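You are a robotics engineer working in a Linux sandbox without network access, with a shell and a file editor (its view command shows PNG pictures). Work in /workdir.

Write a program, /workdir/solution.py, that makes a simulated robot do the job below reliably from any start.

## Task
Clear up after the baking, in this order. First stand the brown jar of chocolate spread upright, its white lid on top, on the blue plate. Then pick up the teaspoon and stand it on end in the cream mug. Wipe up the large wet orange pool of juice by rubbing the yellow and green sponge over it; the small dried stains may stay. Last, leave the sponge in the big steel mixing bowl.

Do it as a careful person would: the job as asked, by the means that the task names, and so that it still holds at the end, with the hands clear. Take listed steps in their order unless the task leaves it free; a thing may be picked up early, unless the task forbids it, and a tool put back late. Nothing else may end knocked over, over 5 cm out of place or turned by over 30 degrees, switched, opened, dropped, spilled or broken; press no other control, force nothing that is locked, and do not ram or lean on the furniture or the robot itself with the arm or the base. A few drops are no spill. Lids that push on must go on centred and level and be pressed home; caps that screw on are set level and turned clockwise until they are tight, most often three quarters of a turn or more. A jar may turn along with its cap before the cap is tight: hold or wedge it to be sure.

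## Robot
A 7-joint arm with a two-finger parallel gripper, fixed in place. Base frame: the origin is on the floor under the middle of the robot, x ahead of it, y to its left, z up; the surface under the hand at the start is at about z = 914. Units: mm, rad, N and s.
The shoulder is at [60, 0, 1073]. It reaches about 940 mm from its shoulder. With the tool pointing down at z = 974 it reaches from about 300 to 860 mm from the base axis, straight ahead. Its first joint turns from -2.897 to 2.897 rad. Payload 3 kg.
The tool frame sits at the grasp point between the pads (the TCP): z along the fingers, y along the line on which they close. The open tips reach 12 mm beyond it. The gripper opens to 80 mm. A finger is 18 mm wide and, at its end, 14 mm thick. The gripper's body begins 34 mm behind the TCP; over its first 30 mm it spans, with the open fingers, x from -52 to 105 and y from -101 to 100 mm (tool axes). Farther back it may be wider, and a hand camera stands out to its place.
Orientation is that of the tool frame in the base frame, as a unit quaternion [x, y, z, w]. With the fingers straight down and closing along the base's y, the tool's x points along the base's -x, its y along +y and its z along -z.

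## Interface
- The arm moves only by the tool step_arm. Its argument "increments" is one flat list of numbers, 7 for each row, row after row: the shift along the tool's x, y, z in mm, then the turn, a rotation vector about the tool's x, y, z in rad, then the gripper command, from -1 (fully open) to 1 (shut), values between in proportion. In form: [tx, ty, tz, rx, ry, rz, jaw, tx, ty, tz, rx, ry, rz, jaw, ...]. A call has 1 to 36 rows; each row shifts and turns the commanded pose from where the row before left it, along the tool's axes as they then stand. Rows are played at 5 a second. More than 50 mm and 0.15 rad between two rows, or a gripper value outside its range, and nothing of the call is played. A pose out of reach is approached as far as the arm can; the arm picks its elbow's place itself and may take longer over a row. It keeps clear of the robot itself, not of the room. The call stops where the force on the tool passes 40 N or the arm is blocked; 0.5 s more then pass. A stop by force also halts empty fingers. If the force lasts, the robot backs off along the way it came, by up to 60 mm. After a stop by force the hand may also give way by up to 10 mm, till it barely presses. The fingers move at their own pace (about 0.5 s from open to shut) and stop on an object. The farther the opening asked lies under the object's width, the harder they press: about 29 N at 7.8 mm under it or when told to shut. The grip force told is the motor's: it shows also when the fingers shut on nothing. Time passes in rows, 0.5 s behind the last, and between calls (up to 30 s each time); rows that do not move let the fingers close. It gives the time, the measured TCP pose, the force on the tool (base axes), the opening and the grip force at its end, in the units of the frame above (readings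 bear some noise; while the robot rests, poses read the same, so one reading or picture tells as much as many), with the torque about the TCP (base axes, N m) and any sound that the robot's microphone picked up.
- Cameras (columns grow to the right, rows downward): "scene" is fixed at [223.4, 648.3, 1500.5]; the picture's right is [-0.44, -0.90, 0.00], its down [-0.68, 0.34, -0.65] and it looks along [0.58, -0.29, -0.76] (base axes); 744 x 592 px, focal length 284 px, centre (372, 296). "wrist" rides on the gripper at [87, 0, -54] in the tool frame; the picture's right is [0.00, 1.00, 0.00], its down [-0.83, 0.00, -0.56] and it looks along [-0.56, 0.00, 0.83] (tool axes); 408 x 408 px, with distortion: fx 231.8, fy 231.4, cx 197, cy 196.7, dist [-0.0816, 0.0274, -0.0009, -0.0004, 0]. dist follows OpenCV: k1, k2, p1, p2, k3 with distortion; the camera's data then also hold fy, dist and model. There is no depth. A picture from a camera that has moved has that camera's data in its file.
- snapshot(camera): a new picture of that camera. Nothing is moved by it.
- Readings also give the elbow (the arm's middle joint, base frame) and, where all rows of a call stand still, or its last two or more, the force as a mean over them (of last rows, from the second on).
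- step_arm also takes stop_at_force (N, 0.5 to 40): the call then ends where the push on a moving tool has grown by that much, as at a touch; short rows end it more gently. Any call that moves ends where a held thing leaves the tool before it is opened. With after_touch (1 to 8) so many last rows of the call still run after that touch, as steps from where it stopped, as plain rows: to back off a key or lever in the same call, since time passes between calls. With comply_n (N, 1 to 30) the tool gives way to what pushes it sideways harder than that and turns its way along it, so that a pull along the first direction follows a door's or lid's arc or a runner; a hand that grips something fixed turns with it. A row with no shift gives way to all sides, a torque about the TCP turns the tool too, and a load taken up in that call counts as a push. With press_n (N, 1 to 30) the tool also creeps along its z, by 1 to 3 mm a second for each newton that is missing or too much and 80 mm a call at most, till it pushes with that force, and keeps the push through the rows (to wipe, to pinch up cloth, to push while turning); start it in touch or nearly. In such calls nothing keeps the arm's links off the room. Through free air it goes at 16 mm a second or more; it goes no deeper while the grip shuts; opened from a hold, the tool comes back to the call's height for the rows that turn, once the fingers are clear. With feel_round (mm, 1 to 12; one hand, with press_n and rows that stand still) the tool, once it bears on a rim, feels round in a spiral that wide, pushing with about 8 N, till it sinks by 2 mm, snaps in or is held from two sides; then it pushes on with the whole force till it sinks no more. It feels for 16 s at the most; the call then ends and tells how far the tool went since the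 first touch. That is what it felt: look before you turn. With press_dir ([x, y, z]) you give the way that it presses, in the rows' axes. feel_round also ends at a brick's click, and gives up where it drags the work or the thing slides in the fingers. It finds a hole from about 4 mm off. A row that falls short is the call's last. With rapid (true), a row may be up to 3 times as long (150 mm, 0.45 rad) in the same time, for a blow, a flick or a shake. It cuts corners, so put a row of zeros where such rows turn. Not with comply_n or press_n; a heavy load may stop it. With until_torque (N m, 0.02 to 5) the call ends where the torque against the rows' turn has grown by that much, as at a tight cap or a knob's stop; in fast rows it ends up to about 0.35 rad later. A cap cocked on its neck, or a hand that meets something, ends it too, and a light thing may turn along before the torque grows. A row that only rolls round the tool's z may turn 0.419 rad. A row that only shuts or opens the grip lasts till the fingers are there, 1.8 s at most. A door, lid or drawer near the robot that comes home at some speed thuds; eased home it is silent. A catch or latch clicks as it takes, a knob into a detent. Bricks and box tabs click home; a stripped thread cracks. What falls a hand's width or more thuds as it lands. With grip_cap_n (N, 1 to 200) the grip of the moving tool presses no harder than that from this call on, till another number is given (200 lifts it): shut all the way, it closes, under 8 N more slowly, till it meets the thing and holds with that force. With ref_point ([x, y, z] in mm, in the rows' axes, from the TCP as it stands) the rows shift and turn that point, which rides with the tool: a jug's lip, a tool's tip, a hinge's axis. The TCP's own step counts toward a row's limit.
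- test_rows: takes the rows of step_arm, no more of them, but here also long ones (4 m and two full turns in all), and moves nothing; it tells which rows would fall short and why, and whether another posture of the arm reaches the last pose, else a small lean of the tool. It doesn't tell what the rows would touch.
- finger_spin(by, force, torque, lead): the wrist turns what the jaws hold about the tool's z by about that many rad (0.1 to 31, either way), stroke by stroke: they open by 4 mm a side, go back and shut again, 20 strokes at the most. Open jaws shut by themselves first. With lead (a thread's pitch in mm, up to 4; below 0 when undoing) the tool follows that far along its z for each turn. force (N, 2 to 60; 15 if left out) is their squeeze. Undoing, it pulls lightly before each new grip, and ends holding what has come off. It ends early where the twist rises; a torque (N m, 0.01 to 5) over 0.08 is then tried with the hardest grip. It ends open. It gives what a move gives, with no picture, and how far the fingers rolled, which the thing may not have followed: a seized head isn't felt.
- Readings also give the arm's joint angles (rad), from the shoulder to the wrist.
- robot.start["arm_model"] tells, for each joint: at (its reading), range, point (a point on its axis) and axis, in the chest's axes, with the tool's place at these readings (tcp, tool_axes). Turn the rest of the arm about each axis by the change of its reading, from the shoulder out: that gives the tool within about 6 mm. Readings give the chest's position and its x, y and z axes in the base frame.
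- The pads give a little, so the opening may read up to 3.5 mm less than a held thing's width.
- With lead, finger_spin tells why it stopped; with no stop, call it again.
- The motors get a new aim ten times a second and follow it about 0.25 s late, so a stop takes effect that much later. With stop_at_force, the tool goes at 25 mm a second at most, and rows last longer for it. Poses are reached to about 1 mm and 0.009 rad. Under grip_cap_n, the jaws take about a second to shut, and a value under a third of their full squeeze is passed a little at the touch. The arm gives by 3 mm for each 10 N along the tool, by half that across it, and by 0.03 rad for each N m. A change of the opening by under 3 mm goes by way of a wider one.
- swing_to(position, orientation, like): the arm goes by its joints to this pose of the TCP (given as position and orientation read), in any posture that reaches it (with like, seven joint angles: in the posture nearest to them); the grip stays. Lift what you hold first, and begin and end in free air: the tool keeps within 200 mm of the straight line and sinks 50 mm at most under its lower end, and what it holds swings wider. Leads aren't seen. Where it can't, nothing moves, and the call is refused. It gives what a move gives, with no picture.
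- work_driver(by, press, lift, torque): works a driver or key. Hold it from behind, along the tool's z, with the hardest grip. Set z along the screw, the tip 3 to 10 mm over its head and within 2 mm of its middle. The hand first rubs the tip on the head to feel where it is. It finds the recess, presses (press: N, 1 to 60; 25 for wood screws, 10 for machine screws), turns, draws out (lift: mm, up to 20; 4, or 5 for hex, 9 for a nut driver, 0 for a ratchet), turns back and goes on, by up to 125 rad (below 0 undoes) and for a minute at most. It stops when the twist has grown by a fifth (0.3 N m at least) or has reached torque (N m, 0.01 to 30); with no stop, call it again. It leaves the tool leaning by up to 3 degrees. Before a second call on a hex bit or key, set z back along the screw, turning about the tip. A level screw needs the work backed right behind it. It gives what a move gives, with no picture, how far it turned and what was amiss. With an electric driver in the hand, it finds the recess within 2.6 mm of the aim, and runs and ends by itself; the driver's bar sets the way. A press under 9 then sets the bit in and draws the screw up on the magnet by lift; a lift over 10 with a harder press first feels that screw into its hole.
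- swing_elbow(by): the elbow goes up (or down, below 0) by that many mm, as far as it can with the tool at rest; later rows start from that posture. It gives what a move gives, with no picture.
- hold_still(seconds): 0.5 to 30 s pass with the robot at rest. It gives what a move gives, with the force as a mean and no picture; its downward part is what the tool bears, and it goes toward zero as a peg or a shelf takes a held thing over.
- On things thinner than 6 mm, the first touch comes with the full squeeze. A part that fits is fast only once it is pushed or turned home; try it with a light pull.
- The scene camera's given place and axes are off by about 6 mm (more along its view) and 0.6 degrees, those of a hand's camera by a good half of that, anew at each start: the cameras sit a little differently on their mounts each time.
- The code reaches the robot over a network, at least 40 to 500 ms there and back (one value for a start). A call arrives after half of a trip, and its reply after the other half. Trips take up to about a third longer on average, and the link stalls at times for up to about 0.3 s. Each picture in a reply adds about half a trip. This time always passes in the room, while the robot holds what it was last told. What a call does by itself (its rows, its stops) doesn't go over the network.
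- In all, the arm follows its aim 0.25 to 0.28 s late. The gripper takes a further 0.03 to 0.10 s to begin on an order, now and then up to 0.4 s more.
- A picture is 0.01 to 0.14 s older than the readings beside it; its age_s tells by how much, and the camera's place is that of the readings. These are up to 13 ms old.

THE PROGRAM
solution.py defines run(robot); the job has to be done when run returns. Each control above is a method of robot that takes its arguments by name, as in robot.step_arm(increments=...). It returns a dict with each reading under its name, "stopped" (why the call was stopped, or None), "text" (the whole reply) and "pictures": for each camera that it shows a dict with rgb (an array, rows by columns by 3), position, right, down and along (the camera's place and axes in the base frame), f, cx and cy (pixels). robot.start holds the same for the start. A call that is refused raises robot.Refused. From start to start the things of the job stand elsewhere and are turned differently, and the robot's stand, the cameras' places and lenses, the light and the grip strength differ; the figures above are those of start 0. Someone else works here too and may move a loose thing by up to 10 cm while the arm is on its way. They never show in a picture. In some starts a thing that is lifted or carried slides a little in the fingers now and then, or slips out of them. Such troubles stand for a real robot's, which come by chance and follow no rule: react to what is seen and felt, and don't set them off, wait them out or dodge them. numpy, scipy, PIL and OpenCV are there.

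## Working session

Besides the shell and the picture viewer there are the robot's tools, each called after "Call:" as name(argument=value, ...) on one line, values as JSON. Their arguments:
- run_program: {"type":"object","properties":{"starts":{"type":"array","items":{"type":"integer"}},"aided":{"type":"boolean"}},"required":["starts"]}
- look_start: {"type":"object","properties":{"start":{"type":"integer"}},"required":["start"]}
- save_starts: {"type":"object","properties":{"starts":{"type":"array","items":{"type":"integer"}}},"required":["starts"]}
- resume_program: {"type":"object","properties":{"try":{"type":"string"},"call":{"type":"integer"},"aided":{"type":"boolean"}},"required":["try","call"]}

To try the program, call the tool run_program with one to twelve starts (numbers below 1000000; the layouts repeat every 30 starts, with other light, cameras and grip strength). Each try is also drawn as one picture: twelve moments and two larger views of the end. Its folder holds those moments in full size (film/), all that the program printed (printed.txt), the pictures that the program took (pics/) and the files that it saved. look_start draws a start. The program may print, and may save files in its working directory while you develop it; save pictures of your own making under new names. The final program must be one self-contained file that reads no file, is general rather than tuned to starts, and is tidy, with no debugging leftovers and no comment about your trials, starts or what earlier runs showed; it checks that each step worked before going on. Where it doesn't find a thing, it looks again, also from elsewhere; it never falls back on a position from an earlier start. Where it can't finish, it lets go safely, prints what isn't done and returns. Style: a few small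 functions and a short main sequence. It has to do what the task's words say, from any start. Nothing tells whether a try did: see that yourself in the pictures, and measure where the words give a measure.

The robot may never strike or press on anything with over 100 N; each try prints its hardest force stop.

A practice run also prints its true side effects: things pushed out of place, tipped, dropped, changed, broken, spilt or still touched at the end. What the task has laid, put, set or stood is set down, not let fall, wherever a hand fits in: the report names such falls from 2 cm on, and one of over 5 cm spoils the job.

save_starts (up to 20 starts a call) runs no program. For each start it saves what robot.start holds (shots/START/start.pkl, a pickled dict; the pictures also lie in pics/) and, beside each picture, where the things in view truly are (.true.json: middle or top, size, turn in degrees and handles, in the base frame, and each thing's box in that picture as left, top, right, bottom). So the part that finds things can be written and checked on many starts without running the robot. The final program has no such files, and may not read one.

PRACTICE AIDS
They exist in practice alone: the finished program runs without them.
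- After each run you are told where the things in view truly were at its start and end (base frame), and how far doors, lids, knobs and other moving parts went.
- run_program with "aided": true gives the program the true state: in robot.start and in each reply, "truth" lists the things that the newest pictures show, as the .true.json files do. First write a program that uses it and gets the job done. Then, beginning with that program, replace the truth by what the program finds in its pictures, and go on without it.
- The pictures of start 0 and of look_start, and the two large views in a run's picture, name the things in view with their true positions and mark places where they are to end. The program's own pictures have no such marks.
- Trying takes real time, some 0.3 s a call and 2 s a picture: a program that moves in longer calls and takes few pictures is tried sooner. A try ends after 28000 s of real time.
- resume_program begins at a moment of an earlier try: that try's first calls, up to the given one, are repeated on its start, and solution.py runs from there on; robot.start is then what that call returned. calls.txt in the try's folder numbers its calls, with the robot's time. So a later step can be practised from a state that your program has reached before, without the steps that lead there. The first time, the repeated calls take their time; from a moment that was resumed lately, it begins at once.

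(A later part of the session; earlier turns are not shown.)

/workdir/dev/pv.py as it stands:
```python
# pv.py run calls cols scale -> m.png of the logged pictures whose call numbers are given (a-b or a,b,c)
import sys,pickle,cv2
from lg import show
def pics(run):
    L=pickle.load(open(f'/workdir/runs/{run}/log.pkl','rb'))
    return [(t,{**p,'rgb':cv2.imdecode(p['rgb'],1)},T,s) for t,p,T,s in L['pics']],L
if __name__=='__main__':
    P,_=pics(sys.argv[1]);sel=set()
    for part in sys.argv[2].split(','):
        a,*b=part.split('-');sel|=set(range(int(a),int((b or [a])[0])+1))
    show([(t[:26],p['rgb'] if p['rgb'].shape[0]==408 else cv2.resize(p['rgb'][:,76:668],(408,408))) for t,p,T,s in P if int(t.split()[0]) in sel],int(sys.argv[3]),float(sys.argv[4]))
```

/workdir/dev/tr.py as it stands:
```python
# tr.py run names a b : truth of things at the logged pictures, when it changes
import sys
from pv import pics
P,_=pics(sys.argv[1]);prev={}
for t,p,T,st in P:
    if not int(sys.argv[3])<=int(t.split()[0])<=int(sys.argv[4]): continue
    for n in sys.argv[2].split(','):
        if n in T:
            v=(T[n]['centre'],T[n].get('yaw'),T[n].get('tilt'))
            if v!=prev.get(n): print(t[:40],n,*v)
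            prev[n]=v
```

```bash
cd /workdir; echo == 135; awk '{ if ($1+0>0) k=$1+0; if (k>=58 && k<=84) print }' runs/014_start135/spy.txt | grep -v snapshot | cut -c1-250; cd dev; python3 tr.py 014_start135 "steel mixing bowl" 0 999
```

```text
== 135
58 step_ 96.9 [511, 468, 929] F [-0.1, 0.4, 0.5] w 26.5 0.1 q [0.9, 0.5, 0.0, 1.7, -0.5, 1.0, -1.1] @ grip grip_spoon stand_spoon_in_mug
59 step_ 98.5 [511, 468, 929] F [-0.4, 0.8, 0.7] w 16.5 0.1 q [0.9, 0.5, 0.0, 1.7, -0.5, 1.0, -1.1] @ grip grip_spoon stand_spoon_in_mug
60 step_ 100.2 [511, 468, 929] F [-0.3, 0.3, 0.3] w 7.2 35.3 q [0.9, 0.5, 0.0, 1.7, -0.5, 1.0, -1.1] @ grip grip_spoon stand_spoon_in_mug
61 step_ 102.4 [512, 467, 1039] F [0.9, -0.7, -0.8] w 7.2 34.9 q [0.9, 0.4, 0.1, 1.7, -0.4, 1.2, -1.2] @ move back_out lift grip_spoon stand_spoon_in_mug
62 step_ 106.0 [359, 310, 1225] F [-1.2, -0.3, -0.4] w 7.2 35.5 q [0.8, -0.4, 0.0, 2.1, 0.0, 1.5, -1.5] @ move travel find lower_spoon stand_spoon_in_mug
63 swing 109.0 [308, 351, 1224] F [0.4, -0.7, -0.2] w 7.2 34.8 q [0.9, -0.4, 0.0, 2.1, 0.0, 1.4, -0.0] @ swing travel find lower_spoon stand_spoon_in_mug
64 step_ 111.3 [440, 538, 1214] F [0.1, 0.3, -1.1] w 7.2 35.0 q [0.9, 0.1, 0.1, 1.7, -0.0, 1.0, 0.0] @ move travel find lower_spoon stand_spoon_in_mug
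   # locate mug n=1 [619.38 579.53   0.  ] score 0.62 err 2
   # fit_held_spoon side 0 tip [95.72  2.15 54.23] was [99.83  0.   51.5 ] true [95.31 -2.52 54.53] score 0.72
   # spoon_stands merit 8.7 [ 611.71  572.86 1030.56    3.64   -1.15]
66 step_ 115.0 [593, 550, 1173] F [0.1, -0.3, -0.4] w 7.1 35.0 q [1.4, 0.4, -0.7, 1.7, -1.2, 0.0, 1.5] @ move lower_spoon stand_spoon_in_mug
68 step_ 117.4 [611, 574, 1145] F [0.9, 0.3, -0.6] w 7.1 34.3 q [1.3, 0.5, -0.7, 1.6, -1.2, 0.0, 1.5] @ move lower_spoon stand_spoon_in_mug
   # fit_held_spoon side 0 tip [91.6   0.52 55.21] was [95.72  2.15 54.23] true [92.88 -0.17 52.11] score 0.70
70 step_ 121.3 [610, 573, 1088] F [0.8, 0.4, 0.0] w 7.1 34.7 q [1.5, 0.8, -1.0, 1.6, -1.1, -0.2, 1.7] @ feel lower_spoon stand_spoon_in_mug
   # match mug off [3. 3.] score 0.45
72 step_ 127.1 [612, 571, 1026] F [-0.4, 0.0, 1.2] w 7.1 34.5 q [1.6, 1.0, -1.2, 1.7, -0.8, -0.3, 1.6] TOUCH @ feel lower_spoon stand_spoon_in_mug
73 step_ 128.7 [612, 572, 1027] F [-0.4, -0.1, 0.3] w 29.8 0.0 q [1.6, 1.0, -1.2, 1.7, -0.8, -0.3, 1.6] @ grip stand_spoon_in_mug
74 step_ 130.7 [556, 541, 1055] F [0.0, -0.1, 0.5] w 29.8 0.0 q [1.8, 0.9, -1.4, 1.9, -0.7, -0.4, 1.6] @ move stand_spoon_in_mug
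75 step_ 132.7 [556, 541, 1114] F [0.1, 0.6, -0.4] w 29.8 0.1 q [1.8, 0.7, -1.3, 1.9, -0.9, -0.3, 1.5] @ move stand_spoon_in_mug
76 step_ 135.0 [421, 394, 1158] F [0.9, -0.5, 0.0] w 29.8 0.0 q [2.8, 0.6, -2.3, 2.5, -1.3, -0.2, 1.7] out of reach, approached as far as the arm can: row 7 (row 7: joint 1 at its end (1 is at the shoulder); short @ move travel find spoon_in_mug stan
   # TROUBLE the arm stopped on its way (out of reach)
77 step_ 136.4 [420, 394, 1158] F [-0.2, -0.7, -0.4] w 29.8 0.1 q [2.8, 0.6, -2.3, 2.5, -1.3, -0.2, 1.7] @ grip release let_go
78 step_ 137.9 [420, 394, 1158] F [0.1, 0.3, -0.8] w 29.8 0.1 q [2.8, 0.6, -2.3, 2.5, -1.3, -0.2, 1.7] out of reach, approached as far as the arm can: row 3 (row 3: joint 1 at its end (1 is at the shoulder); short @ move travel find spoon_in_mug stan
   # TROUBLE the arm stopped on its way (out of reach)
79 step_ 139.3 [421, 394, 1158] F [0.5, 0.5, -1.0] w 29.8 0.1 q [2.8, 0.6, -2.3, 2.5, -1.3, -0.2, 1.7] @ grip release let_go
80 step_ 140.7 [420, 394, 1159] F [0.1, 0.6, 0.3] w 29.8 0.1 q [2.9, 0.6, -2.3, 2.5, -1.3, -0.2, 1.7] out of reach, approached as far as the arm can: row 3 (row 3: joint 1 at its end (1 is at the shoulder); short @ move travel find spoon_in_mug stand
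   # TROUBLE the arm stopped on its way (out of reach)
81 step_ 142.1 [420, 394, 1159] F [0.0, 0.5, 0.9] w 29.8 0.0 q [2.9, 0.6, -2.3, 2.5, -1.3, -0.2, 1.7] @ grip release let_go
82 step_ 143.5 [420, 394, 1159] F [0.4, 0.3, -0.1] w 29.8 0.0 q [2.9, 0.6, -2.3, 2.5, -1.3, -0.2, 1.7] out of reach, approached as far as the arm can: row 3 (row 3: joint 1 at its end (1 is at the shoulder); short @ move travel find spoon_in_mug stan
   # TROUBLE the arm stopped on its way (out of reach)
83 step_ 144.9 [420, 394, 1159] F [0.6, 0.0, 0.4] w 29.8 0.0 q [2.9, 0.6, -2.3, 2.5, -1.3, -0.2, 1.7] @ grip release let_go
84 step_ 146.4 [420, 393, 1158] F [-0.3, 0.6, 0.2] w 29.8 0.0 q [2.9, 0.6, -2.3, 2.5, -1.3, -0.2, 1.7] out of reach, approached as far as the arm can: row 3 (row 3: joint 1 at its end (1 is at the shoulder); short @ move travel find spoon_in_mug stan
   # TROUBLE the arm stopped on its way (out of reach)
1 guesses find stand_jar_on_plate steel mixing bowl [523.0, 212.0, 976.0] -45.0 0
```

```bash
cd /workdir; awk '{ if ($1+0>0) k=$1+0; if (k>=15 && k<=57) print }' runs/014_start135/spy.txt | grep -v "snapshot\|#.*locate" | cut -c1-150; grep -h "leant" runs/01[134]_*/spy.txt | wc -l; grep -l "leant" runs/01[134]_*/spy.txt
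```

```text
   # fit_lid [ 522.15  211.88 1029.86] [-2.35  1.55  1.74] agreed 1.00
16 step_ 22.3 [522, 212, 1054] F [-0.1, -0.1, 0.7] w 79.6 0.1 q [0.8, -0.3, -0.4, 2.6, -0.2, 0.4, -3.0] @ move grip_jar stand_jar_on_plate
17 step_ 24.5 [522, 212, 1018] F [0.0, -0.3, 0.1] w 79.6 0.0 q [0.8, -0.2, -0.4, 2.6, -0.2, 0.3, -3.0] @ feel grip_jar stand_jar_on_plate
18 step_ 26.0 [522, 212, 1019] F [0.8, 0.2, -0.2] w 72.7 35.1 q [0.8, -0.2, -0.4, 2.6, -0.2, 0.3, -3.0] @ grip grip_jar stand_jar_on_plate
19 step_ 28.0 [521, 211, 1156] F [0.0, 0.4, -6.4] w 72.7 34.9 q [0.8, -0.4, -0.3, 2.4, -0.2, 0.7, -3.0] @ move back_out grip_jar stand_jar_on_plate
20 step_ 32.3 [700, -57, 1082] F [0.5, -0.5, -5.4] w 72.7 34.9 q [0.5, 0.1, -0.6, 2.1, 0.1, 0.5, -3.2] @ move carry_jar stand_jar_on_plate
22 step_ 34.0 [701, -59, 1047] F [0.2, 0.5, -5.7] w 72.7 34.5 q [0.5, 0.2, -0.6, 2.1, 0.2, 0.4, -3.3] @ move carry_jar stand_jar_on_plate
24 step_ 37.5 [701, -59, 1021] F [-0.1, 0.4, -6.5] w 72.7 34.7 q [0.5, 0.2, -0.6, 2.1, 0.2, 0.4, -3.3] TOUCH @ feel stand_jar_on_plate
25 step_ 39.1 [701, -59, 1021] F [-0.1, 0.5, -0.1] w 80.1 0.0 q [0.5, 0.2, -0.6, 2.1, 0.2, 0.4, -3.3] @ grip stand_jar_on_plate
26 step_ 40.9 [652, -56, 1161] F [-0.3, 0.2, -0.1] w 80.1 0.1 q [0.5, -0.1, -0.6, 2.1, -0.1, 0.7, -3.1] @ move stand_jar_on_plate
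29 step_ 45.8 [488, -41, 1224] F [0.2, -0.1, 0.3] w 80.1 0.0 q [0.4, -0.5, -0.4, 2.1, -0.2, 1.5, -3.0] @ move travel find survey stand_spoon_in_mug
30 swing 50.8 [307, 352, 1224] F [0.2, 0.7, -0.6] w 80.1 0.1 q [0.9, -0.4, 0.0, 2.1, 0.0, 1.5, -0.0] @ swing travel find survey stand_spoon_in_mug
31 step_ 52.8 [413, 502, 1213] F [0.0, -0.9, -0.6] w 80.1 0.2 q [0.9, 0.0, 0.1, 1.7, -0.0, 1.2, -0.0] @ move travel find survey stand_spoon_in_mug
33 step_ 56.1 [364, 227, 1239] F [0.0, 0.5, 0.6] w 80.1 0.1 q [0.8, -0.6, -0.1, 2.3, -0.0, 1.4, 0.0] @ move travel sweep survey stand_spoon_in_mug
35 step_ 58.4 [463, 328, 1229] F [0.4, -0.4, 0.0] w 80.1 0.1 q [0.8, -0.2, -0.1, 1.9, -0.0, 1.3, 0.0] @ move travel sweep survey stand_spoon_in_mug
37 step_ 60.7 [353, 341, 1270] F [1.1, 0.0, 0.8] w 80.1 0.1 q [0.9, -0.4, -0.0, 2.0, -0.0, 1.4, 0.0] @ move travel sweep survey stand_spoon_in_mug
39 step_ 62.9 [322, 450, 1230] F [0.2, 0.0, 0.6] w 80.1 0.1 q [0.9, -0.2, 0.1, 1.9, 0.0, 1.3, -0.0] @ move travel sweep survey stand_spoon_in_mug
41 step_ 65.2 [238, 335, 1237] F [-0.4, 0.0, -0.5] w 80.1 0.1 q [1.0, -0.6, 0.1, 2.3, 0.0, 1.4, -0.0] @ move travel sweep survey stand_spoon_in_mug
43 step_ 70.4 [511, 468, 1214] F [-1.3, -0.7, 0.1] w 80.1 0.1 q [0.8, 0.1, -0.0, 1.7, -0.0, 1.0, 0.0] @ move travel find survey stand_spoon_in_mug
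45 step_ 73.0 [496, 400, 1195] F [0.4, -0.1, 0.9] w 80.1 0.0 q [0.8, 0.0, -0.0, 1.8, 0.0, 1.2, -0.0] @ move travel find grip_spoon stand_spoon_in_mug
   # grips_to_stand 2 (array([508.52, 466.54, 929.56,   5.47,   0.4 ]), 15, 36.0)
47 step_ 75.8 [496, 400, 1195] F [-0.7, 0.1, -0.2] w 36.2 0.0 q [0.8, 0.0, -0.0, 1.8, 0.0, 1.2, -0.0] @ grip reach_for grip_spoon stand_spoon_in_mug
48 step_ 77.8 [377, 291, 1224] F [0.1, -0.4, 0.0] w 36.2 0.1 q [0.8, -0.4, -0.1, 2.1, -0.0, 1.4, 0.0] @ move travel reach_for grip_spoon stand_spoon_i
49 swing 80.9 [357, 310, 1224] F [0.0, -0.1, 1.6] w 36.2 0.1 q [0.8, -0.4, -0.0, 2.1, -0.0, 1.4, -1.5] @ swing travel reach_for grip_spoon stand_spoon
50 step_ 84.3 [509, 466, 1039] F [-0.4, -0.3, 0.3] w 36.2 0.0 q [0.9, 0.4, 0.0, 1.7, -0.4, 1.2, -1.2] @ move travel reach_for grip_spoon stand_spoon_i
52 step_ 87.2 [512, 468, 1010] F [-0.4, 0.1, 0.2] w 36.2 0.0 q [0.9, 0.4, 0.0, 1.7, -0.4, 1.2, -1.2] @ feel reach_for grip_spoon stand_spoon_in_mug
53 step_ 89.3 [512, 467, 980] F [-0.3, 0.0, 0.0] w 36.2 0.0 q [0.9, 0.4, 0.0, 1.7, -0.5, 1.1, -1.2] @ feel reach_for grip_spoon stand_spoon_in_mug
54 step_ 91.1 [512, 468, 955] F [0.4, -0.9, 0.1] w 36.2 0.1 q [0.9, 0.5, 0.0, 1.7, -0.5, 1.1, -1.2] @ feel reach_for grip_spoon stand_spoon_in_mug
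   # match spoon off [0. 3.] score 0.53
56 step_ 93.4 [511, 467, 933] F [-0.4, 0.3, 0.0] w 36.2 0.0 q [0.9, 0.5, 0.0, 1.8, -0.5, 1.0, -1.2] @ feel touch_down grip_spoon stand_spoon_in_mug
57 step_ 95.3 [511, 468, 929] F [-0.3, -0.3, 1.4] w 36.2 0.1 q [0.9, 0.5, 0.0, 1.7, -0.5, 1.0, -1.1] TOUCH @ feel touch_down grip_spoon stand_spoon_in
5
runs/014_start134/spy.txt
```

View /workdir/runs/014_start135/film.png

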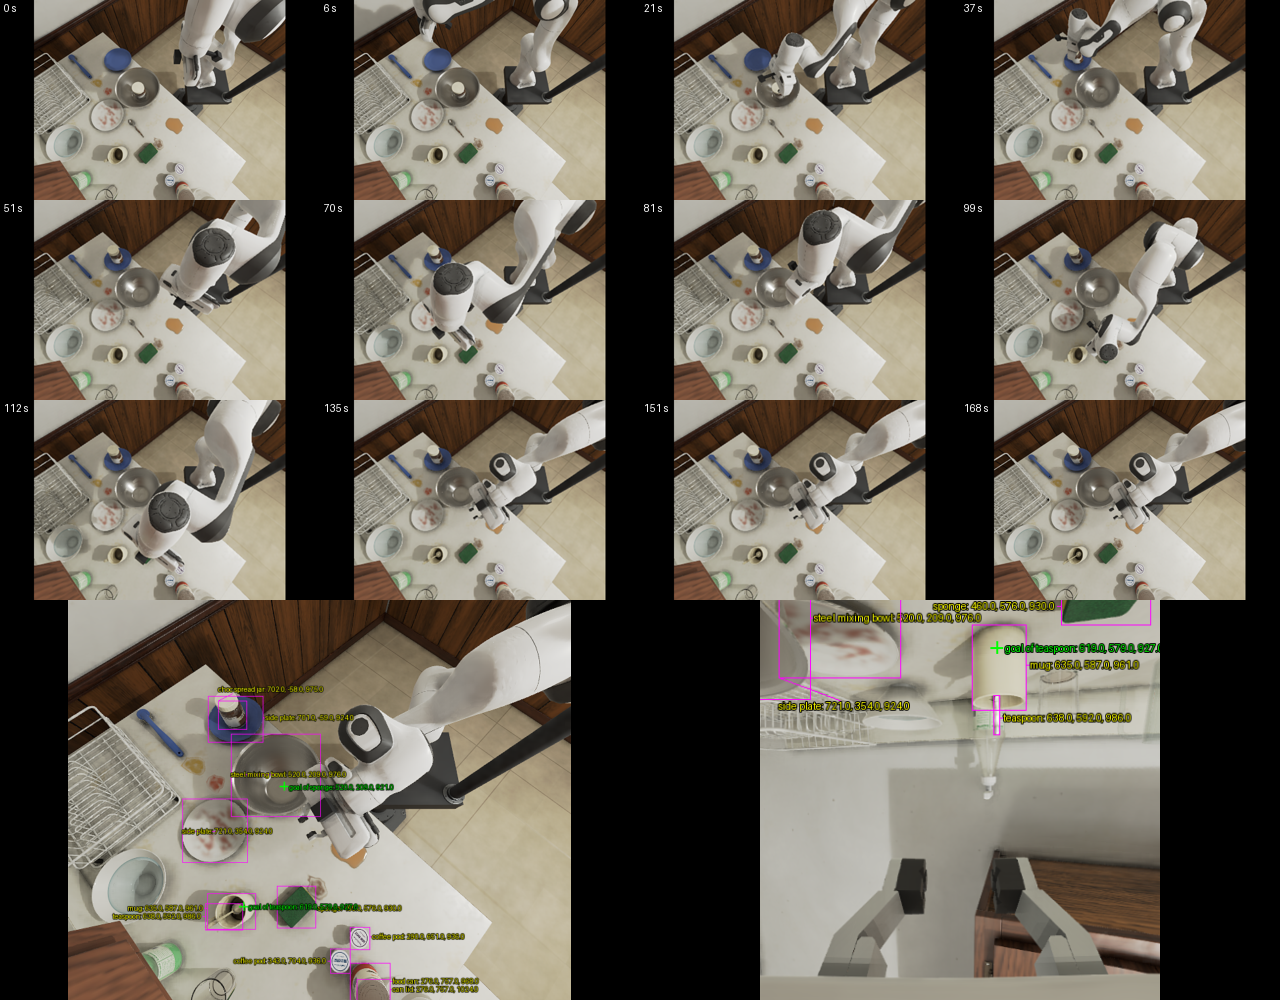

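```bash
cd /workdir && cat dev/p1_arm.py
```

```text
"""Clear up after the baking: jar onto the plate, spoon into the mug, wipe the juice, sponge into the bowl.

Lengths are in mm and angles in rad, in the base frame. A pose of the hand is (x, y, z, yaw, lean):
yaw is the heading of the hand's camera side, and lean swings the fingers from straight down to that side.
"""
from collections import namedtuple
from contextlib import suppress
from itertools import cycle, product

import cv2
import numpy as np
from scipy import ndimage
from scipy.optimize import least_squares
from scipy.spatial import cKDTree
from scipy.spatial.transform import Rotation

COUNTER = 914.0
SHOULDER = np.array([60.0, 0.0, 1073.0])
UP = np.array([0.0, 0.0, 1.0])
TRAVEL_Z, SWING_Z = COUNTER + 240, COUNTER + 310
CUPBOARD_Z, CUPBOARD_RANGE = COUNTER + 415, 680.0    # wall cupboards hang over the back of the counter

LID_RADIUS, LID_HEIGHT, JAR_HEIGHT, JAR_GRIP = 35.8, 19.0, 113.0, 11.0    # it is gripped so far below its top
PLATE_RADIUS, PLATE_RIM, PLATE_FLOOR = 99.0, COUNTER + 19, COUNTER + 6
BOWL_RADIUS, BOWL_RIM, BOWL_FLOOR = 129.0, COUNTER + 124, COUNTER + 4
MUG_RADIUS, MUG_RIM, MUG_FLOOR = 39.0, COUNTER + 95, COUNTER + 7
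SPOON_LENGTH, SPOON_OPENING = 140.0, 36.0
SPONGE_HEIGHT = 32.0
ENOUGH_ROOM = 12.0


class Trouble(Exception):
    """A step did not go as planned."""


# ---------------------------------------------------------------- moving

def heading(angle):
    return np.array([np.cos(angle), np.sin(angle), 0.0])


def bearing(point):
    return np.arctan2(point[1] - SHOULDER[1], point[0] - SHOULDER[0])


def apart(a, b):
    return np.hypot(a[0] - b[0], a[1] - b[1])


def alike(a, b):
    return apart(a, b) < 6 and np.abs(a - b)[3:].max() < 0.1


def axes(pose):
    return Rotation.from_euler("ZYX", [pose[3], -pose[4], np.pi]).as_matrix()


def pose_at(point, z, yaw=None, lean=0.0):
    """A pose over the point, its yaw wound into the wrist's range; by default the camera looks outward."""
    inward = bearing(point) + np.pi
    twist = 0.0 if yaw is None else (yaw - inward + 2.35) % (2 * np.pi) - 2.35
    return np.array([point[0], point[1], z, inward + twist, lean])


def shifted(pose, shift):
    return pose + np.r_[shift, 0.0, 0.0]


def ducked(pose, floor=COUNTER):
    """The pose, lowered to keep the top of the wrist under the cupboards, but not below the floor."""
    crown = pose[:3] - 290 * axes(pose)[:, 2] + 45 * abs(np.sin(pose[4])) * UP
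    ceiling = CUPBOARD_Z + 2 * max(0.0, CUPBOARD_RANGE - np.hypot(*crown[:2]))
    return shifted(pose, np.clip(ceiling - crown[2], floor - pose[2], 0.0) * UP)


def line(start, end, step=40.0, turn=0.13):
    count = max(np.linalg.norm((end - start)[:3]) / step, np.linalg.norm((end - start)[3:]) / turn)
    return list(np.linspace(start, end, max(1, int(np.ceil(count - 1e-6))) + 1)[1:])


def arc(start, end, step=40.0):
    """Poses from start to end on a way that bends round the shoulder."""
    path = line(start, end, step * 0.8)
    angles = np.linspace(bearing(start), bearing(end), len(path) + 1)[1:]
    ranges = np.linspace(apart(start, SHOULDER), apart(end, SHOULDER), len(path) + 1)[1:]
    return [np.r_[(SHOULDER + r * heading(a))[:2], pose[2:]] for pose, a, r in zip(path, angles, ranges)]


def twist_of(pose):
    return pose[3] - bearing(pose) - np.pi


def hub(pose):
    """The pose near the base, clear of the robot's own body, by which the arm swings to or from this one."""
    outward = np.clip(bearing(pose), -1.6, 1.6)
    return np.r_[(SHOULDER + 430 * heading(outward))[:2], SWING_Z, outward + np.pi + twist_of(pose), 0.0]


def way_in(pose):
    """Poses that lead up from the pose and in to the free air in front of the cupboards."""
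    top = np.r_[pose[:2], max(pose[2], TRAVEL_Z), pose[3:]]
    inner = shifted(top, min(0.0, 540 - apart(pose, SHOULDER)) * heading(bearing(pose)))
    inner[4] *= pose[4] * np.cos(twist_of(pose)) < 0    # only fingers that point outward keep their lean
    return [ducked(step, pose[2]) for step in line(pose, top) + line(top, inner)]


class Arm:
    """The arm and its gripper; keeps track of the commanded pose."""

    def __init__(self, robot):
        self.robot, self.state, self.jaw = robot, robot.start, -1.0
        self.take_measured_pose()

    def measured(self):
        return np.array(self.state["position"]), Rotation.from_quat(self.state["orientation"]).as_matrix()

    def take_measured_pose(self):
        self.position, self.frame = self.measured()
        yaw, lean = np.arctan2(self.frame[0, 1], -self.frame[1, 1]), np.arctan2(self.frame[2, 0], -self.frame[2, 2])
        self.pose = pose_at(self.position, self.position[2], yaw, lean)

    def arrive(self, state, pose):
        """Take in the reply to a move; False if the arm was stopped or fell short."""
        self.state = state
        position, frame = self.measured()
        miss, turn = position - pose[:3], Rotation.from_matrix(axes(pose).T @ frame).as_rotvec()
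        if state["stopped"] or np.linalg.norm(miss) > 4 or np.linalg.norm(turn) > 0.03:
            self.take_measured_pose()
        else:
            self.pose, self.position = pose, pose[:3] + 0.6 * miss
            self.frame = axes(pose) @ Rotation.from_rotvec(0.3 * turn).as_matrix()
        return not state["stopped"] and "short by" not in state["text"]

    def rows(self, path):
        rows, position, frame = [], self.position, self.frame
        for pose in path:
            turn = Rotation.from_matrix(frame.T @ axes(pose)).as_rotvec()
            rows += [*frame.T @ (pose[:3] - position), *turn, self.jaw]
            position, frame = pose[:3], axes(pose)
        return [float(value) for value in rows]

    def follow(self, path, **options):
        """Play the poses; False if the arm was stopped or fell short."""
        path = [pose for a, b in zip([self.pose] + path, path) for pose in line(a, b, 46.0, 0.135)]
        for first in range(0, len(path), 36):
            part = path[first:first + 36]
            if not self.arrive(self.robot.step_arm(increments=self.rows(part), **options), part[-1]):
                return False
        return True

    def move(self, *poses, step=40.0):
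        if not self.follow([pose for a, b in zip((self.pose,) + poses, poses) for pose in line(a, b, step)]):
            raise Trouble(f"the arm stopped on its way ({self.state['stopped'] or 'out of reach'})")

    def swing(self, pose):
        """Go to a pose near the base by the joints, ending with the elbow up."""
        like = [float(bearing(pose)), -0.45, 0.0, 2.1, 0.0, 1.45, float(-twist_of(pose))]
        state = self.robot.swing_to(position=pose[:3].tolist(), like=like,
                                    orientation=Rotation.from_matrix(axes(pose)).as_quat().tolist())
        if not self.arrive(state, pose):
            raise Trouble(f"the arm stopped in a swing ({state['stopped']})")

    def travel(self, pose):
        """Go to the pose by way of the free air near the base."""
        leave, come = way_in(self.pose), way_in(pose)[::-1]
        if abs(twist_of(pose) - twist_of(self.pose)) > 0.9 or abs(self.state["joint angles"][2]) > 0.7:
            self.move(*leave, hub(self.pose))
            self.swing(hub(pose))
            self.move(*come, pose)
        elif min(self.pose[2], pose[2]) >= TRAVEL_Z:
            self.move(*arc(self.pose, pose))
        else:
            self.move(*leave, *arc(leave[-1], come[0]), *come[1:], pose)

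    def feel(self, pose, force, step=5.0):
        """Go slowly to the pose; True if something was touched on the way."""
        return not self.follow(line(self.pose, pose, step), stop_at_force=force)

    def touch_down(self, pose):
        """Go down till the fingertips touch the counter, which they are expected to at the pose; True if they do."""
        return not self.feel(shifted(pose, 4 * UP), 3) and self.feel(shifted(pose, -5 * UP), 3, 1.5)

    def grip(self, opening, **options):
        """Set the fingers' opening (0 shuts them) and return what it then reads."""
        self.jaw = 1 - min(opening, 80) / 40.0
        if not self.follow([self.pose] * 3, **options):
            self.follow([self.pose] * 3)
        return self.state["width"]

    def release(self, opening):
        """Open the fingers without scraping their tips over the counter."""
        if self.pose[2] < COUNTER + 20:
            self.move(shifted(self.pose, 2 * UP))
        self.grip(opening)

    def holds(self):
        return self.state["grasp_force"] > 3 and self.state["width"] > 0.6
```

```bash
cd /workdir && cat dev/p2_see.py
```

```text
# ---------------------------------------------------------------- seeing

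Top = namedtuple("Top", "light red yellow step")


class View:
    """A picture with its camera. light, red and yellow are log colours, taken relative to the counter's."""

    def __init__(self, picture, mount=np.zeros(6), in_front=()):
        self.picture = picture
        self.set_mount(mount)
        free = np.ones(picture["rgb"].shape[:2], np.uint8)
        for corners in in_front:
            cv2.fillConvexPoly(free, cv2.convexHull(self.project(corners).astype(np.int32)), 0)
        self.free = np.pad(cv2.erode(free, np.ones((9, 9)))[1:-1, 1:-1], 1)
        r, g, b = np.log(blur(picture["rgb"].astype(np.float32), 0.6) + 8).transpose(2, 0, 1)
        colours = np.stack([(r + g + b) / 3, r - g, g - b])
        grey = colours[:, (self.free > 0) & (np.abs(colours[1:]).max(axis=0) < 0.22)]
        white = np.median(grey[:, grey[0] >= np.median(grey[0])], axis=1)
        self.light, self.red, self.yellow = colours - white[:, None, None]

    def set_mount(self, mount):
        """Correct the camera's given place by a shift and a turn, both in its own axes."""
        frame = np.column_stack([self.picture[axis] for axis in ("right", "down", "along")])
        self.position = self.picture["position"] + frame @ mount[:3]
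        self.frame = frame @ Rotation.from_rotvec(mount[3:]).as_matrix()

    def project(self, points):
        lens, local = self.picture, (points - self.position) @ self.frame
        k1, k2, p1, p2, _ = lens.get("dist", np.zeros(5))
        x, y = (np.clip(local[..., axis] / np.maximum(local[..., 2], 1e-3), -3, 3) for axis in (0, 1))
        r2 = np.minimum(x * x + y * y, 2.0)
        swell = 1 + k1 * r2 + k2 * r2 * r2
        column = x * swell + 2 * p1 * x * y + p2 * (r2 + 2 * x * x)
        row = y * swell + 2 * p2 * x * y + p1 * (r2 + 2 * y * y)
        return np.stack([lens["cx"] + lens["f"] * column, lens["cy"] + lens.get("fy", lens["f"]) * row], axis=-1)


def read(image, pixels):
    return cv2.remap(image.astype(np.float32), pixels.astype(np.float32), None, cv2.INTER_LINEAR,
                     borderMode=cv2.BORDER_REPLICATE)


def blur(image, sigma):
    return cv2.GaussianBlur(image, (0, 0), sigma)


def ramp(values, low, high):
    return np.clip((values - low) / (high - low), 0, 1)


def grain(image):
    """The image's edges as complex numbers whose angle is twice the edge's direction."""
    return (cv2.Sobel(image, -1, 1, 0) + 1j * cv2.Sobel(image, -1, 0, 1)) ** 2 / 64


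def blue(top):
    return ramp(-top.yellow, 0.15, 0.3) * ramp(-top.red, 0.03, 0.12)


def green(top):
    return ramp(-top.red, 0.2, 0.35) * ramp(top.yellow, 0.1, 0.2) * ramp(-top.light, 0.3, 0.5)


def orange(top):
    return ramp(top.red + top.yellow + 0.45 * np.minimum(top.light, 0), 0.05, 0.15) * ramp(top.red, 0.02, 0.07)


def cream(top):
    tint = blur(top.yellow - top.red + 0.05 * np.clip(top.light, -0.6, 0), 1.0)
    return ramp(tint, 0.015, 0.05) * ramp(top.red, -0.05, -0.02) * ramp(-top.yellow, -0.4, -0.3)


def bright(top):
    return ramp(top.light, -0.45, -0.05)


def bare(top):
    return ramp(-np.abs(top.light), -0.4, -0.25) * ramp(-np.hypot(top.red, top.yellow), -0.12, -0.07)


def steel(top):
    return ramp(-top.light, 0.0, 0.3) * ramp(-np.hypot(top.red, top.yellow), -0.4, -0.25)


def shiny(top):
    level = np.clip(160 + 100 * top.light, 0, 255).astype(np.uint8)
    contrast = cv2.absdiff(level, cv2.medianBlur(level, 2 * int(30 / top.step) + 1)).astype(np.float32)
    return ramp(contrast, 5, 25) * ramp(top.red, -0.15, -0.08) * ramp(-top.yellow, -0.4, -0.25)


def ring(radius):
    return np.array([radius * heading(a) for a in np.arange(48) * np.pi / 24])


def mirrored(half):
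    return np.r_[half, np.array(half)[::-1] * [1, -1, 1]]


def placed(points, place):
    """The points of a model, turned and shifted to a place (x, y, yaw)."""
    return Rotation.from_rotvec(place[2] * UP).apply(points) + [place[0], place[1], 0.0]


SPOON_BOWL = np.array([[47 + 23.5 * np.cos(a), 14.5 * np.sin(a), 3 - 2.5 * np.cos(a)]
                       for a in np.linspace(2.9, -2.9, 36)])
SPOON_SIDE = np.array([[x, 0, -depth] for x, depth in (
    (-6, -1.7), (0, -1.7), (6, -1.6), (11, -1.3), (15, -0.7), (19, 0.6), (23, 2.8), (27, 5), (31, 6.5), (36, 7.7),
    (42, 8.8), (48, 9.7), (54, 10.5), (60, 11.1), (65, 11.6), (68, 12), (70, 12.9), (68.5, 14.2), (67, 15.3),
    (65, 16.4), (62, 17.6), (58, 18.6), (53, 19), (47, 18.4), (41, 17.2), (36, 15.7), (32, 14), (29, 12.3),
    (26.5, 10.4), (24.5, 8.3), (23, 6.2), (21, 4.2), (18.5, 2.6), (15, 1.4), (11, 0.9), (6, 0.6), (0, 0.5))])
SPOON_HANDLE = np.array([[-70, 2, -5], [-67, 4.2, -5], [-40, 3.9, -2], [-10, 3.1, 3], [21, 2.3, 6]])

# A thing is found by its outline at height z, its colour and a margin of other colours round it.
# It looks the same again after a turn by its period, and it counts as seen from its least score on.
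Thing = namedtuple("Thing", "name outline z colour margin period least")
JAR = Thing("jar", ring(LID_RADIUS), BOWL_FLOOR + JAR_HEIGHT, bright, 40, 0, 0.55)
BOWL = Thing("bowl", ring(BOWL_RADIUS), BOWL_RIM, steel, 20, 0, 0.28)
PLATE = Thing("plate", ring(PLATE_RADIUS), PLATE_RIM, blue, 20, 0, 0.4)
MUG = Thing("mug", ring(MUG_RADIUS - 3), MUG_RIM, cream, 20, 0, 0.35)
SPOON = Thing("spoon", mirrored([*SPOON_HANDLE, *SPOON_BOWL[:18]]), COUNTER + 8, shiny, 14, 2 * np.pi, 0.5)
SPONGE = Thing("sponge", mirrored([[45, 30, 0], [-45, 30, 0]]), COUNTER + SPONGE_HEIGHT, green, 12, np.pi, 0.55)
POOL = Thing("pool", ring(45), COUNTER, orange, 45, 0, 0.42)


def patch(centre, half, z, step):
    ticks = np.arange(-half, half + step / 2, step)
    x, y = np.meshgrid(centre[0] + ticks, centre[1] + ticks)
    return np.stack([x, y, np.full_like(x, z)], axis=-1)


def from_above(views, colour, grid):
    """The colour and the edges that the views agree on over a level grid."""
    weights, colours, edges = [], [], []
    for view in views:
        pixels, step = view.project(grid), grid[0, 1, 0] - grid[0, 0, 0]
        top = Top(read(view.light, pixels), read(view.red, pixels), read(view.yellow, pixels), step)
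        edge = grain(top.light) + 2 * grain(top.yellow)
        weights.append(cv2.erode(read(view.free, pixels), np.ones((3, 3))))
        colours.append(colour(top))
        edges.append(edge / (np.abs(edge) + 0.03 ** 2))
    weights = weights / np.maximum(np.sum(weights, axis=0), 0.7 * len(views))
    return (weights * colours).sum(axis=0), (weights * edges).sum(axis=0)


def template(thing, yaw, step):
    """Kernels that answer to the thing's colour and to its edges."""
    half = int((np.linalg.norm(thing.outline, axis=1).max() + thing.margin) / step) + 3
    mask = np.zeros((2 * half + 1,) * 2, np.uint8)
    corners = placed(thing.outline, (0, 0, yaw))[:, :2] / step + half
    cv2.fillPoly(mask, [np.round(16 * corners).astype(np.int32)], 255, cv2.LINE_AA, 4)
    inside = blur(mask.astype(np.float32) / 255, 0.5)
    away = step * ndimage.distance_transform_edt(inside < 0.5)
    around = (away > 2) & (away < thing.margin)
    edge = grain(inside)
    return inside / inside.sum() - around / around.sum(), edge / np.abs(edge).sum()


def match(views, thing, centre, half, yaws, step, avoid=()):
    """The best place (x, y, yaw) for the thing within half of the centre, and its score from 0 to 1."""
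    border = len(template(thing, 0, step)[0]) // 2
    grid = patch(centre, (half // step + border) * step, thing.z, step)
    colour, edges = from_above(views, thing.colour, grid)
    allowed = np.pad(np.ones(np.array(colour.shape) - 2 * border, bool), border)
    allowed &= np.abs(np.hypot(*(grid - SHOULDER).T[:2]).T - 600) < 360
    for spot in avoid:
        allowed &= np.hypot(grid[..., 0] - spot[0], grid[..., 1] - spot[1]) > 60
    best = (np.r_[centre[:2], 0.0], 0.0)
    for yaw in yaws:
        by_colour, by_edge = template(thing, yaw, step)
        tint = cv2.filter2D(colour, -1, by_colour)
        shape = cv2.filter2D(edges.real, -1, by_edge.real) + cv2.filter2D(edges.imag, -1, by_edge.imag)
        scores = np.sqrt(tint.clip(0) * shape.clip(0)) * allowed
        if scores.max() > best[1]:
            best = (np.r_[grid.reshape(-1, 3)[scores.argmax(), :2], yaw], scores.max())
    return best


def locate(views, thing, centre, half, avoid=()):
    """Match the thing roughly, then finely."""
    step = 2.5 if thing.period else 4.0
    place, score = match(views, thing, centre, half, np.arange(0, thing.period + 0.01, 0.1), step, avoid)
    yaws = place[2] + np.linspace(-0.09, 0.09, 7) if thing.period else [0.0]
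    place, fine_score = match(views, thing, place, 8, yaws, 1.5)
    return place, max(score, fine_score)


def lid_edges(view, lid, reach):
    """Points on the lid's outline, their normals in the picture and the edge pixels within reach of them."""
    circle = ring(LID_RADIUS)
    points = circle - LID_HEIGHT * UP * (circle @ (view.position - lid) > LID_RADIUS ** 2)[:, None]
    pixels = view.project(lid + points)
    ahead = view.project(lid + points + np.cross(UP, circle) / 50) - pixels
    normals = ahead[:, ::-1] * [-1, 1] / np.linalg.norm(ahead, axis=1, keepdims=True)
    lines = pixels[:, None] + np.arange(-reach, reach + 0.1, 0.25)[:, None] * normals[:, None]
    whiteness = np.exp(view.light) + 2 * np.clip(view.yellow, -0.2, 0.08)
    drop = -ndimage.gaussian_filter1d(read(whiteness, lines), 4, order=1, mode="nearest")
    found = (drop.max(axis=1) > 0.006) & (read(view.free, lines).min(axis=1) > 0.99)
    return points[found], normals[found], lines[np.arange(len(lines)), drop.argmax(axis=1)][found]


def fit_lid(views, lid, mount, mount_doubt):
    """Fit the top of the lid and the camera's mount to the views; also gives the share of edges that agree."""
    def misses(values):
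        for view in views:
            view.set_mount(values[3:])
        return np.concatenate([np.sum((view.project(values[:3] + points) - pixels) * normals, axis=1)
                               for view, (points, normals, pixels) in zip(views, edges)])
    values = guess = np.r_[lid, mount]
    doubt = np.r_[50, 50, 2, mount_doubt * np.array([3, 3, 5, 0.004, 0.004, 0.004])]
    for reach in (14, 7, 3):
        edges = [lid_edges(view, values[:3], reach) for view in views]
        values = least_squares(lambda v: np.r_[misses(v), (v - guess) / doubt], values, x_scale=doubt,
                               loss="soft_l1", f_scale=reach / 6).x
    return values[:3], values[3:], np.sum(np.abs(misses(values)) < 1.5) / (48 * len(views))


def support(views, curves, spread):
    """How well the edges that the views share follow each curve (n by m by 3) in the last one, from -1 to 1."""
    pixels = views[-1].project(curves)
    ahead = np.gradient(pixels, axis=1) @ [1, 1j]
    edges = np.array([grain(view.light) + 2 * grain(view.yellow) + 2 * grain(view.red) for view in views])
    edges = np.mean(edges / (np.abs(edges) + 0.012 ** 2), axis=0)
    found = read(blur(edges.real, spread), pixels) + 1j * read(blur(edges.imag, spread), pixels)
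    return -np.mean((found * np.conj(ahead) / (ahead + 1e-9)).real * read(views[-1].free, pixels), axis=1)


def fit_held_spoon(views, position, frame, tip, axis, side):
    """The held spoon's tip and axis in the tool's axes, given what they were, and the score of the fit.

    With side 0 the fingers hold the handle's edges; with 1 or -1 it has rolled over and lies flat between them.
    """
    grip = np.array([-2.0, 0.0, 10.0])
    outline = (SPOON_SIDE if side else SPOON_BOWL) - [SPOON_LENGTH / 2, 0, 0]
    best = before = np.array([np.arctan2(axis[2], axis[0]), 0.0, (tip - grip) @ axis])
    for spans, counts, spread in (((0.8, 0.06, 28), (65, 7, 29), 1.5), ((0.06, 0.02, 4), (13, 9, 13), 0.6)):
        tries = best + np.array(list(product(*map(np.linspace, -np.array(spans), spans, counts))))
        turns = Rotation.from_euler("YZX", tries * [-1, 1, 0] + [0, 0, np.pi - side * np.pi / 2]).as_matrix()
        tips = grip + tries[:, 2:] * turns[:, :, 0]
        curves = np.einsum("nij,mj->nmi", turns, outline) + tips[:, None]
        scores = support(views, curves @ frame.T + position, spread)
        pick = np.argmax(scores - np.abs(tries - before) @ [0.1, 0.0, 0.003])
        best = tries[pick]
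    return tips[pick] + [0, 12.0 * side, 0], turns[pick, :, 0], scores[pick]


def handle_score(views, mug):
    """How well the views show a thin handle that leans on the mug's rim and sticks out over it."""
    handles = []
    for angle, ahead, aside in product(np.arange(0, 2 * np.pi, 0.06), (-24, -12, 0, 12), (-14, 0, 14)):
        foot = np.r_[mug[:2], MUG_FLOOR] + ahead * heading(angle) + aside * heading(angle + np.pi / 2)
        along = np.r_[mug[:2], MUG_RIM] + 32 * heading(angle) - foot
        handles.append(foot + np.linspace(85, 135, 20)[:, None] * along / np.linalg.norm(along))
    return np.mean([support([view], np.array(handles), 1.0) for view in views], axis=0).max()


def wet_spots(view, centre):
    """Points of the orange patch round the centre."""
    grid = patch(centre, 130, COUNTER, 2.0)
    labels = ndimage.label(from_above([view], orange, grid)[0] > 0.5)[0]
    middle = labels[50:81, 50:81]
    return grid[ndimage.binary_fill_holes(labels == np.bincount(middle[middle > 0], minlength=2)[1:].argmax() + 1)]


def free_spots(views, centre):
    """Points amid wide stretches of bare counter, the roomiest first."""
    grid = patch(centre, 440, COUNTER, 3.0)
    colour, edges = from_above(views, bare, grid)
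    free = ndimage.median_filter((colour > 0.85) & (np.abs(edges) < 0.3), 5)
    width = 3 * ndimage.distance_transform_edt(np.pad(free, 1))[1:-1:8, 1:-1:8].ravel()
    spots = grid[::8, ::8].reshape(-1, 3)[np.argsort(-width)][:np.sum(width > 55)]
    return [spot for spot in spots if 330 < apart(spot, SHOULDER) < 680 and abs(bearing(spot)) < 1.85]


def agreement(views, pixels):
    """How alike the views' fine detail is at their pixels (views by levels by rows by columns), up to 1."""
    details = [view.light - blur(view.light, 3) for view in views]
    scores = []
    for level in zip(*pixels):
        seen = np.array([read(view.free, spots) for view, spots in zip(views, level)])
        values = seen * [read(detail, spots) for detail, spots in zip(details, level)]
        own = (values ** 2).sum(axis=0)
        shared = (values.sum(axis=0) ** 2 - own) / np.maximum(seen.sum(axis=0) - 1, 2.5)
        scores.append(blur(shared, 1.8) / (blur(own, 1.8) + 4 * 0.012 ** 2))
    return np.array(scores)


def standing_points(views, centre):
    """Points on whatever stands on the counter: where the views agree at one height better than at any other."""
    grids = np.array([patch(centre, 440, z, 4.0) for z in np.arange(COUNTER, COUNTER + 300, 8)])
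    pixels = [view.project(grids) for view in views]
    scores = agreement(views, pixels)
    likely, rivals = scores > 0.4, []
    for spots in pixels:
        cells, best = tuple(np.clip(spots[likely] / 3, 0, 199).astype(int).T), np.zeros((200, 200))
        np.maximum.at(best, cells, scores[likely])
        rivals.append(best[cells])
    lag = np.ones(scores.shape)
    lag[likely] = np.sort(rivals, axis=0)[-2] - scores[likely]
    solid = (scores > 0.55) & (lag < 0.05)
    solid &= ndimage.uniform_filter(solid.astype(float), 3) > 0.2
    solid = ndimage.binary_dilation(solid, np.ones((1, 3, 3)), 3, lag < 0.15)
    tops = np.where(solid, grids[..., 2], 0).max(axis=0)
    under = (grids[..., 2] <= tops) & (tops > COUNTER + 20)
    under &= ~ndimage.binary_erosion(under, iterations=2)
    return grids[:, ::2, ::2][under[:, ::2, ::2]]
```

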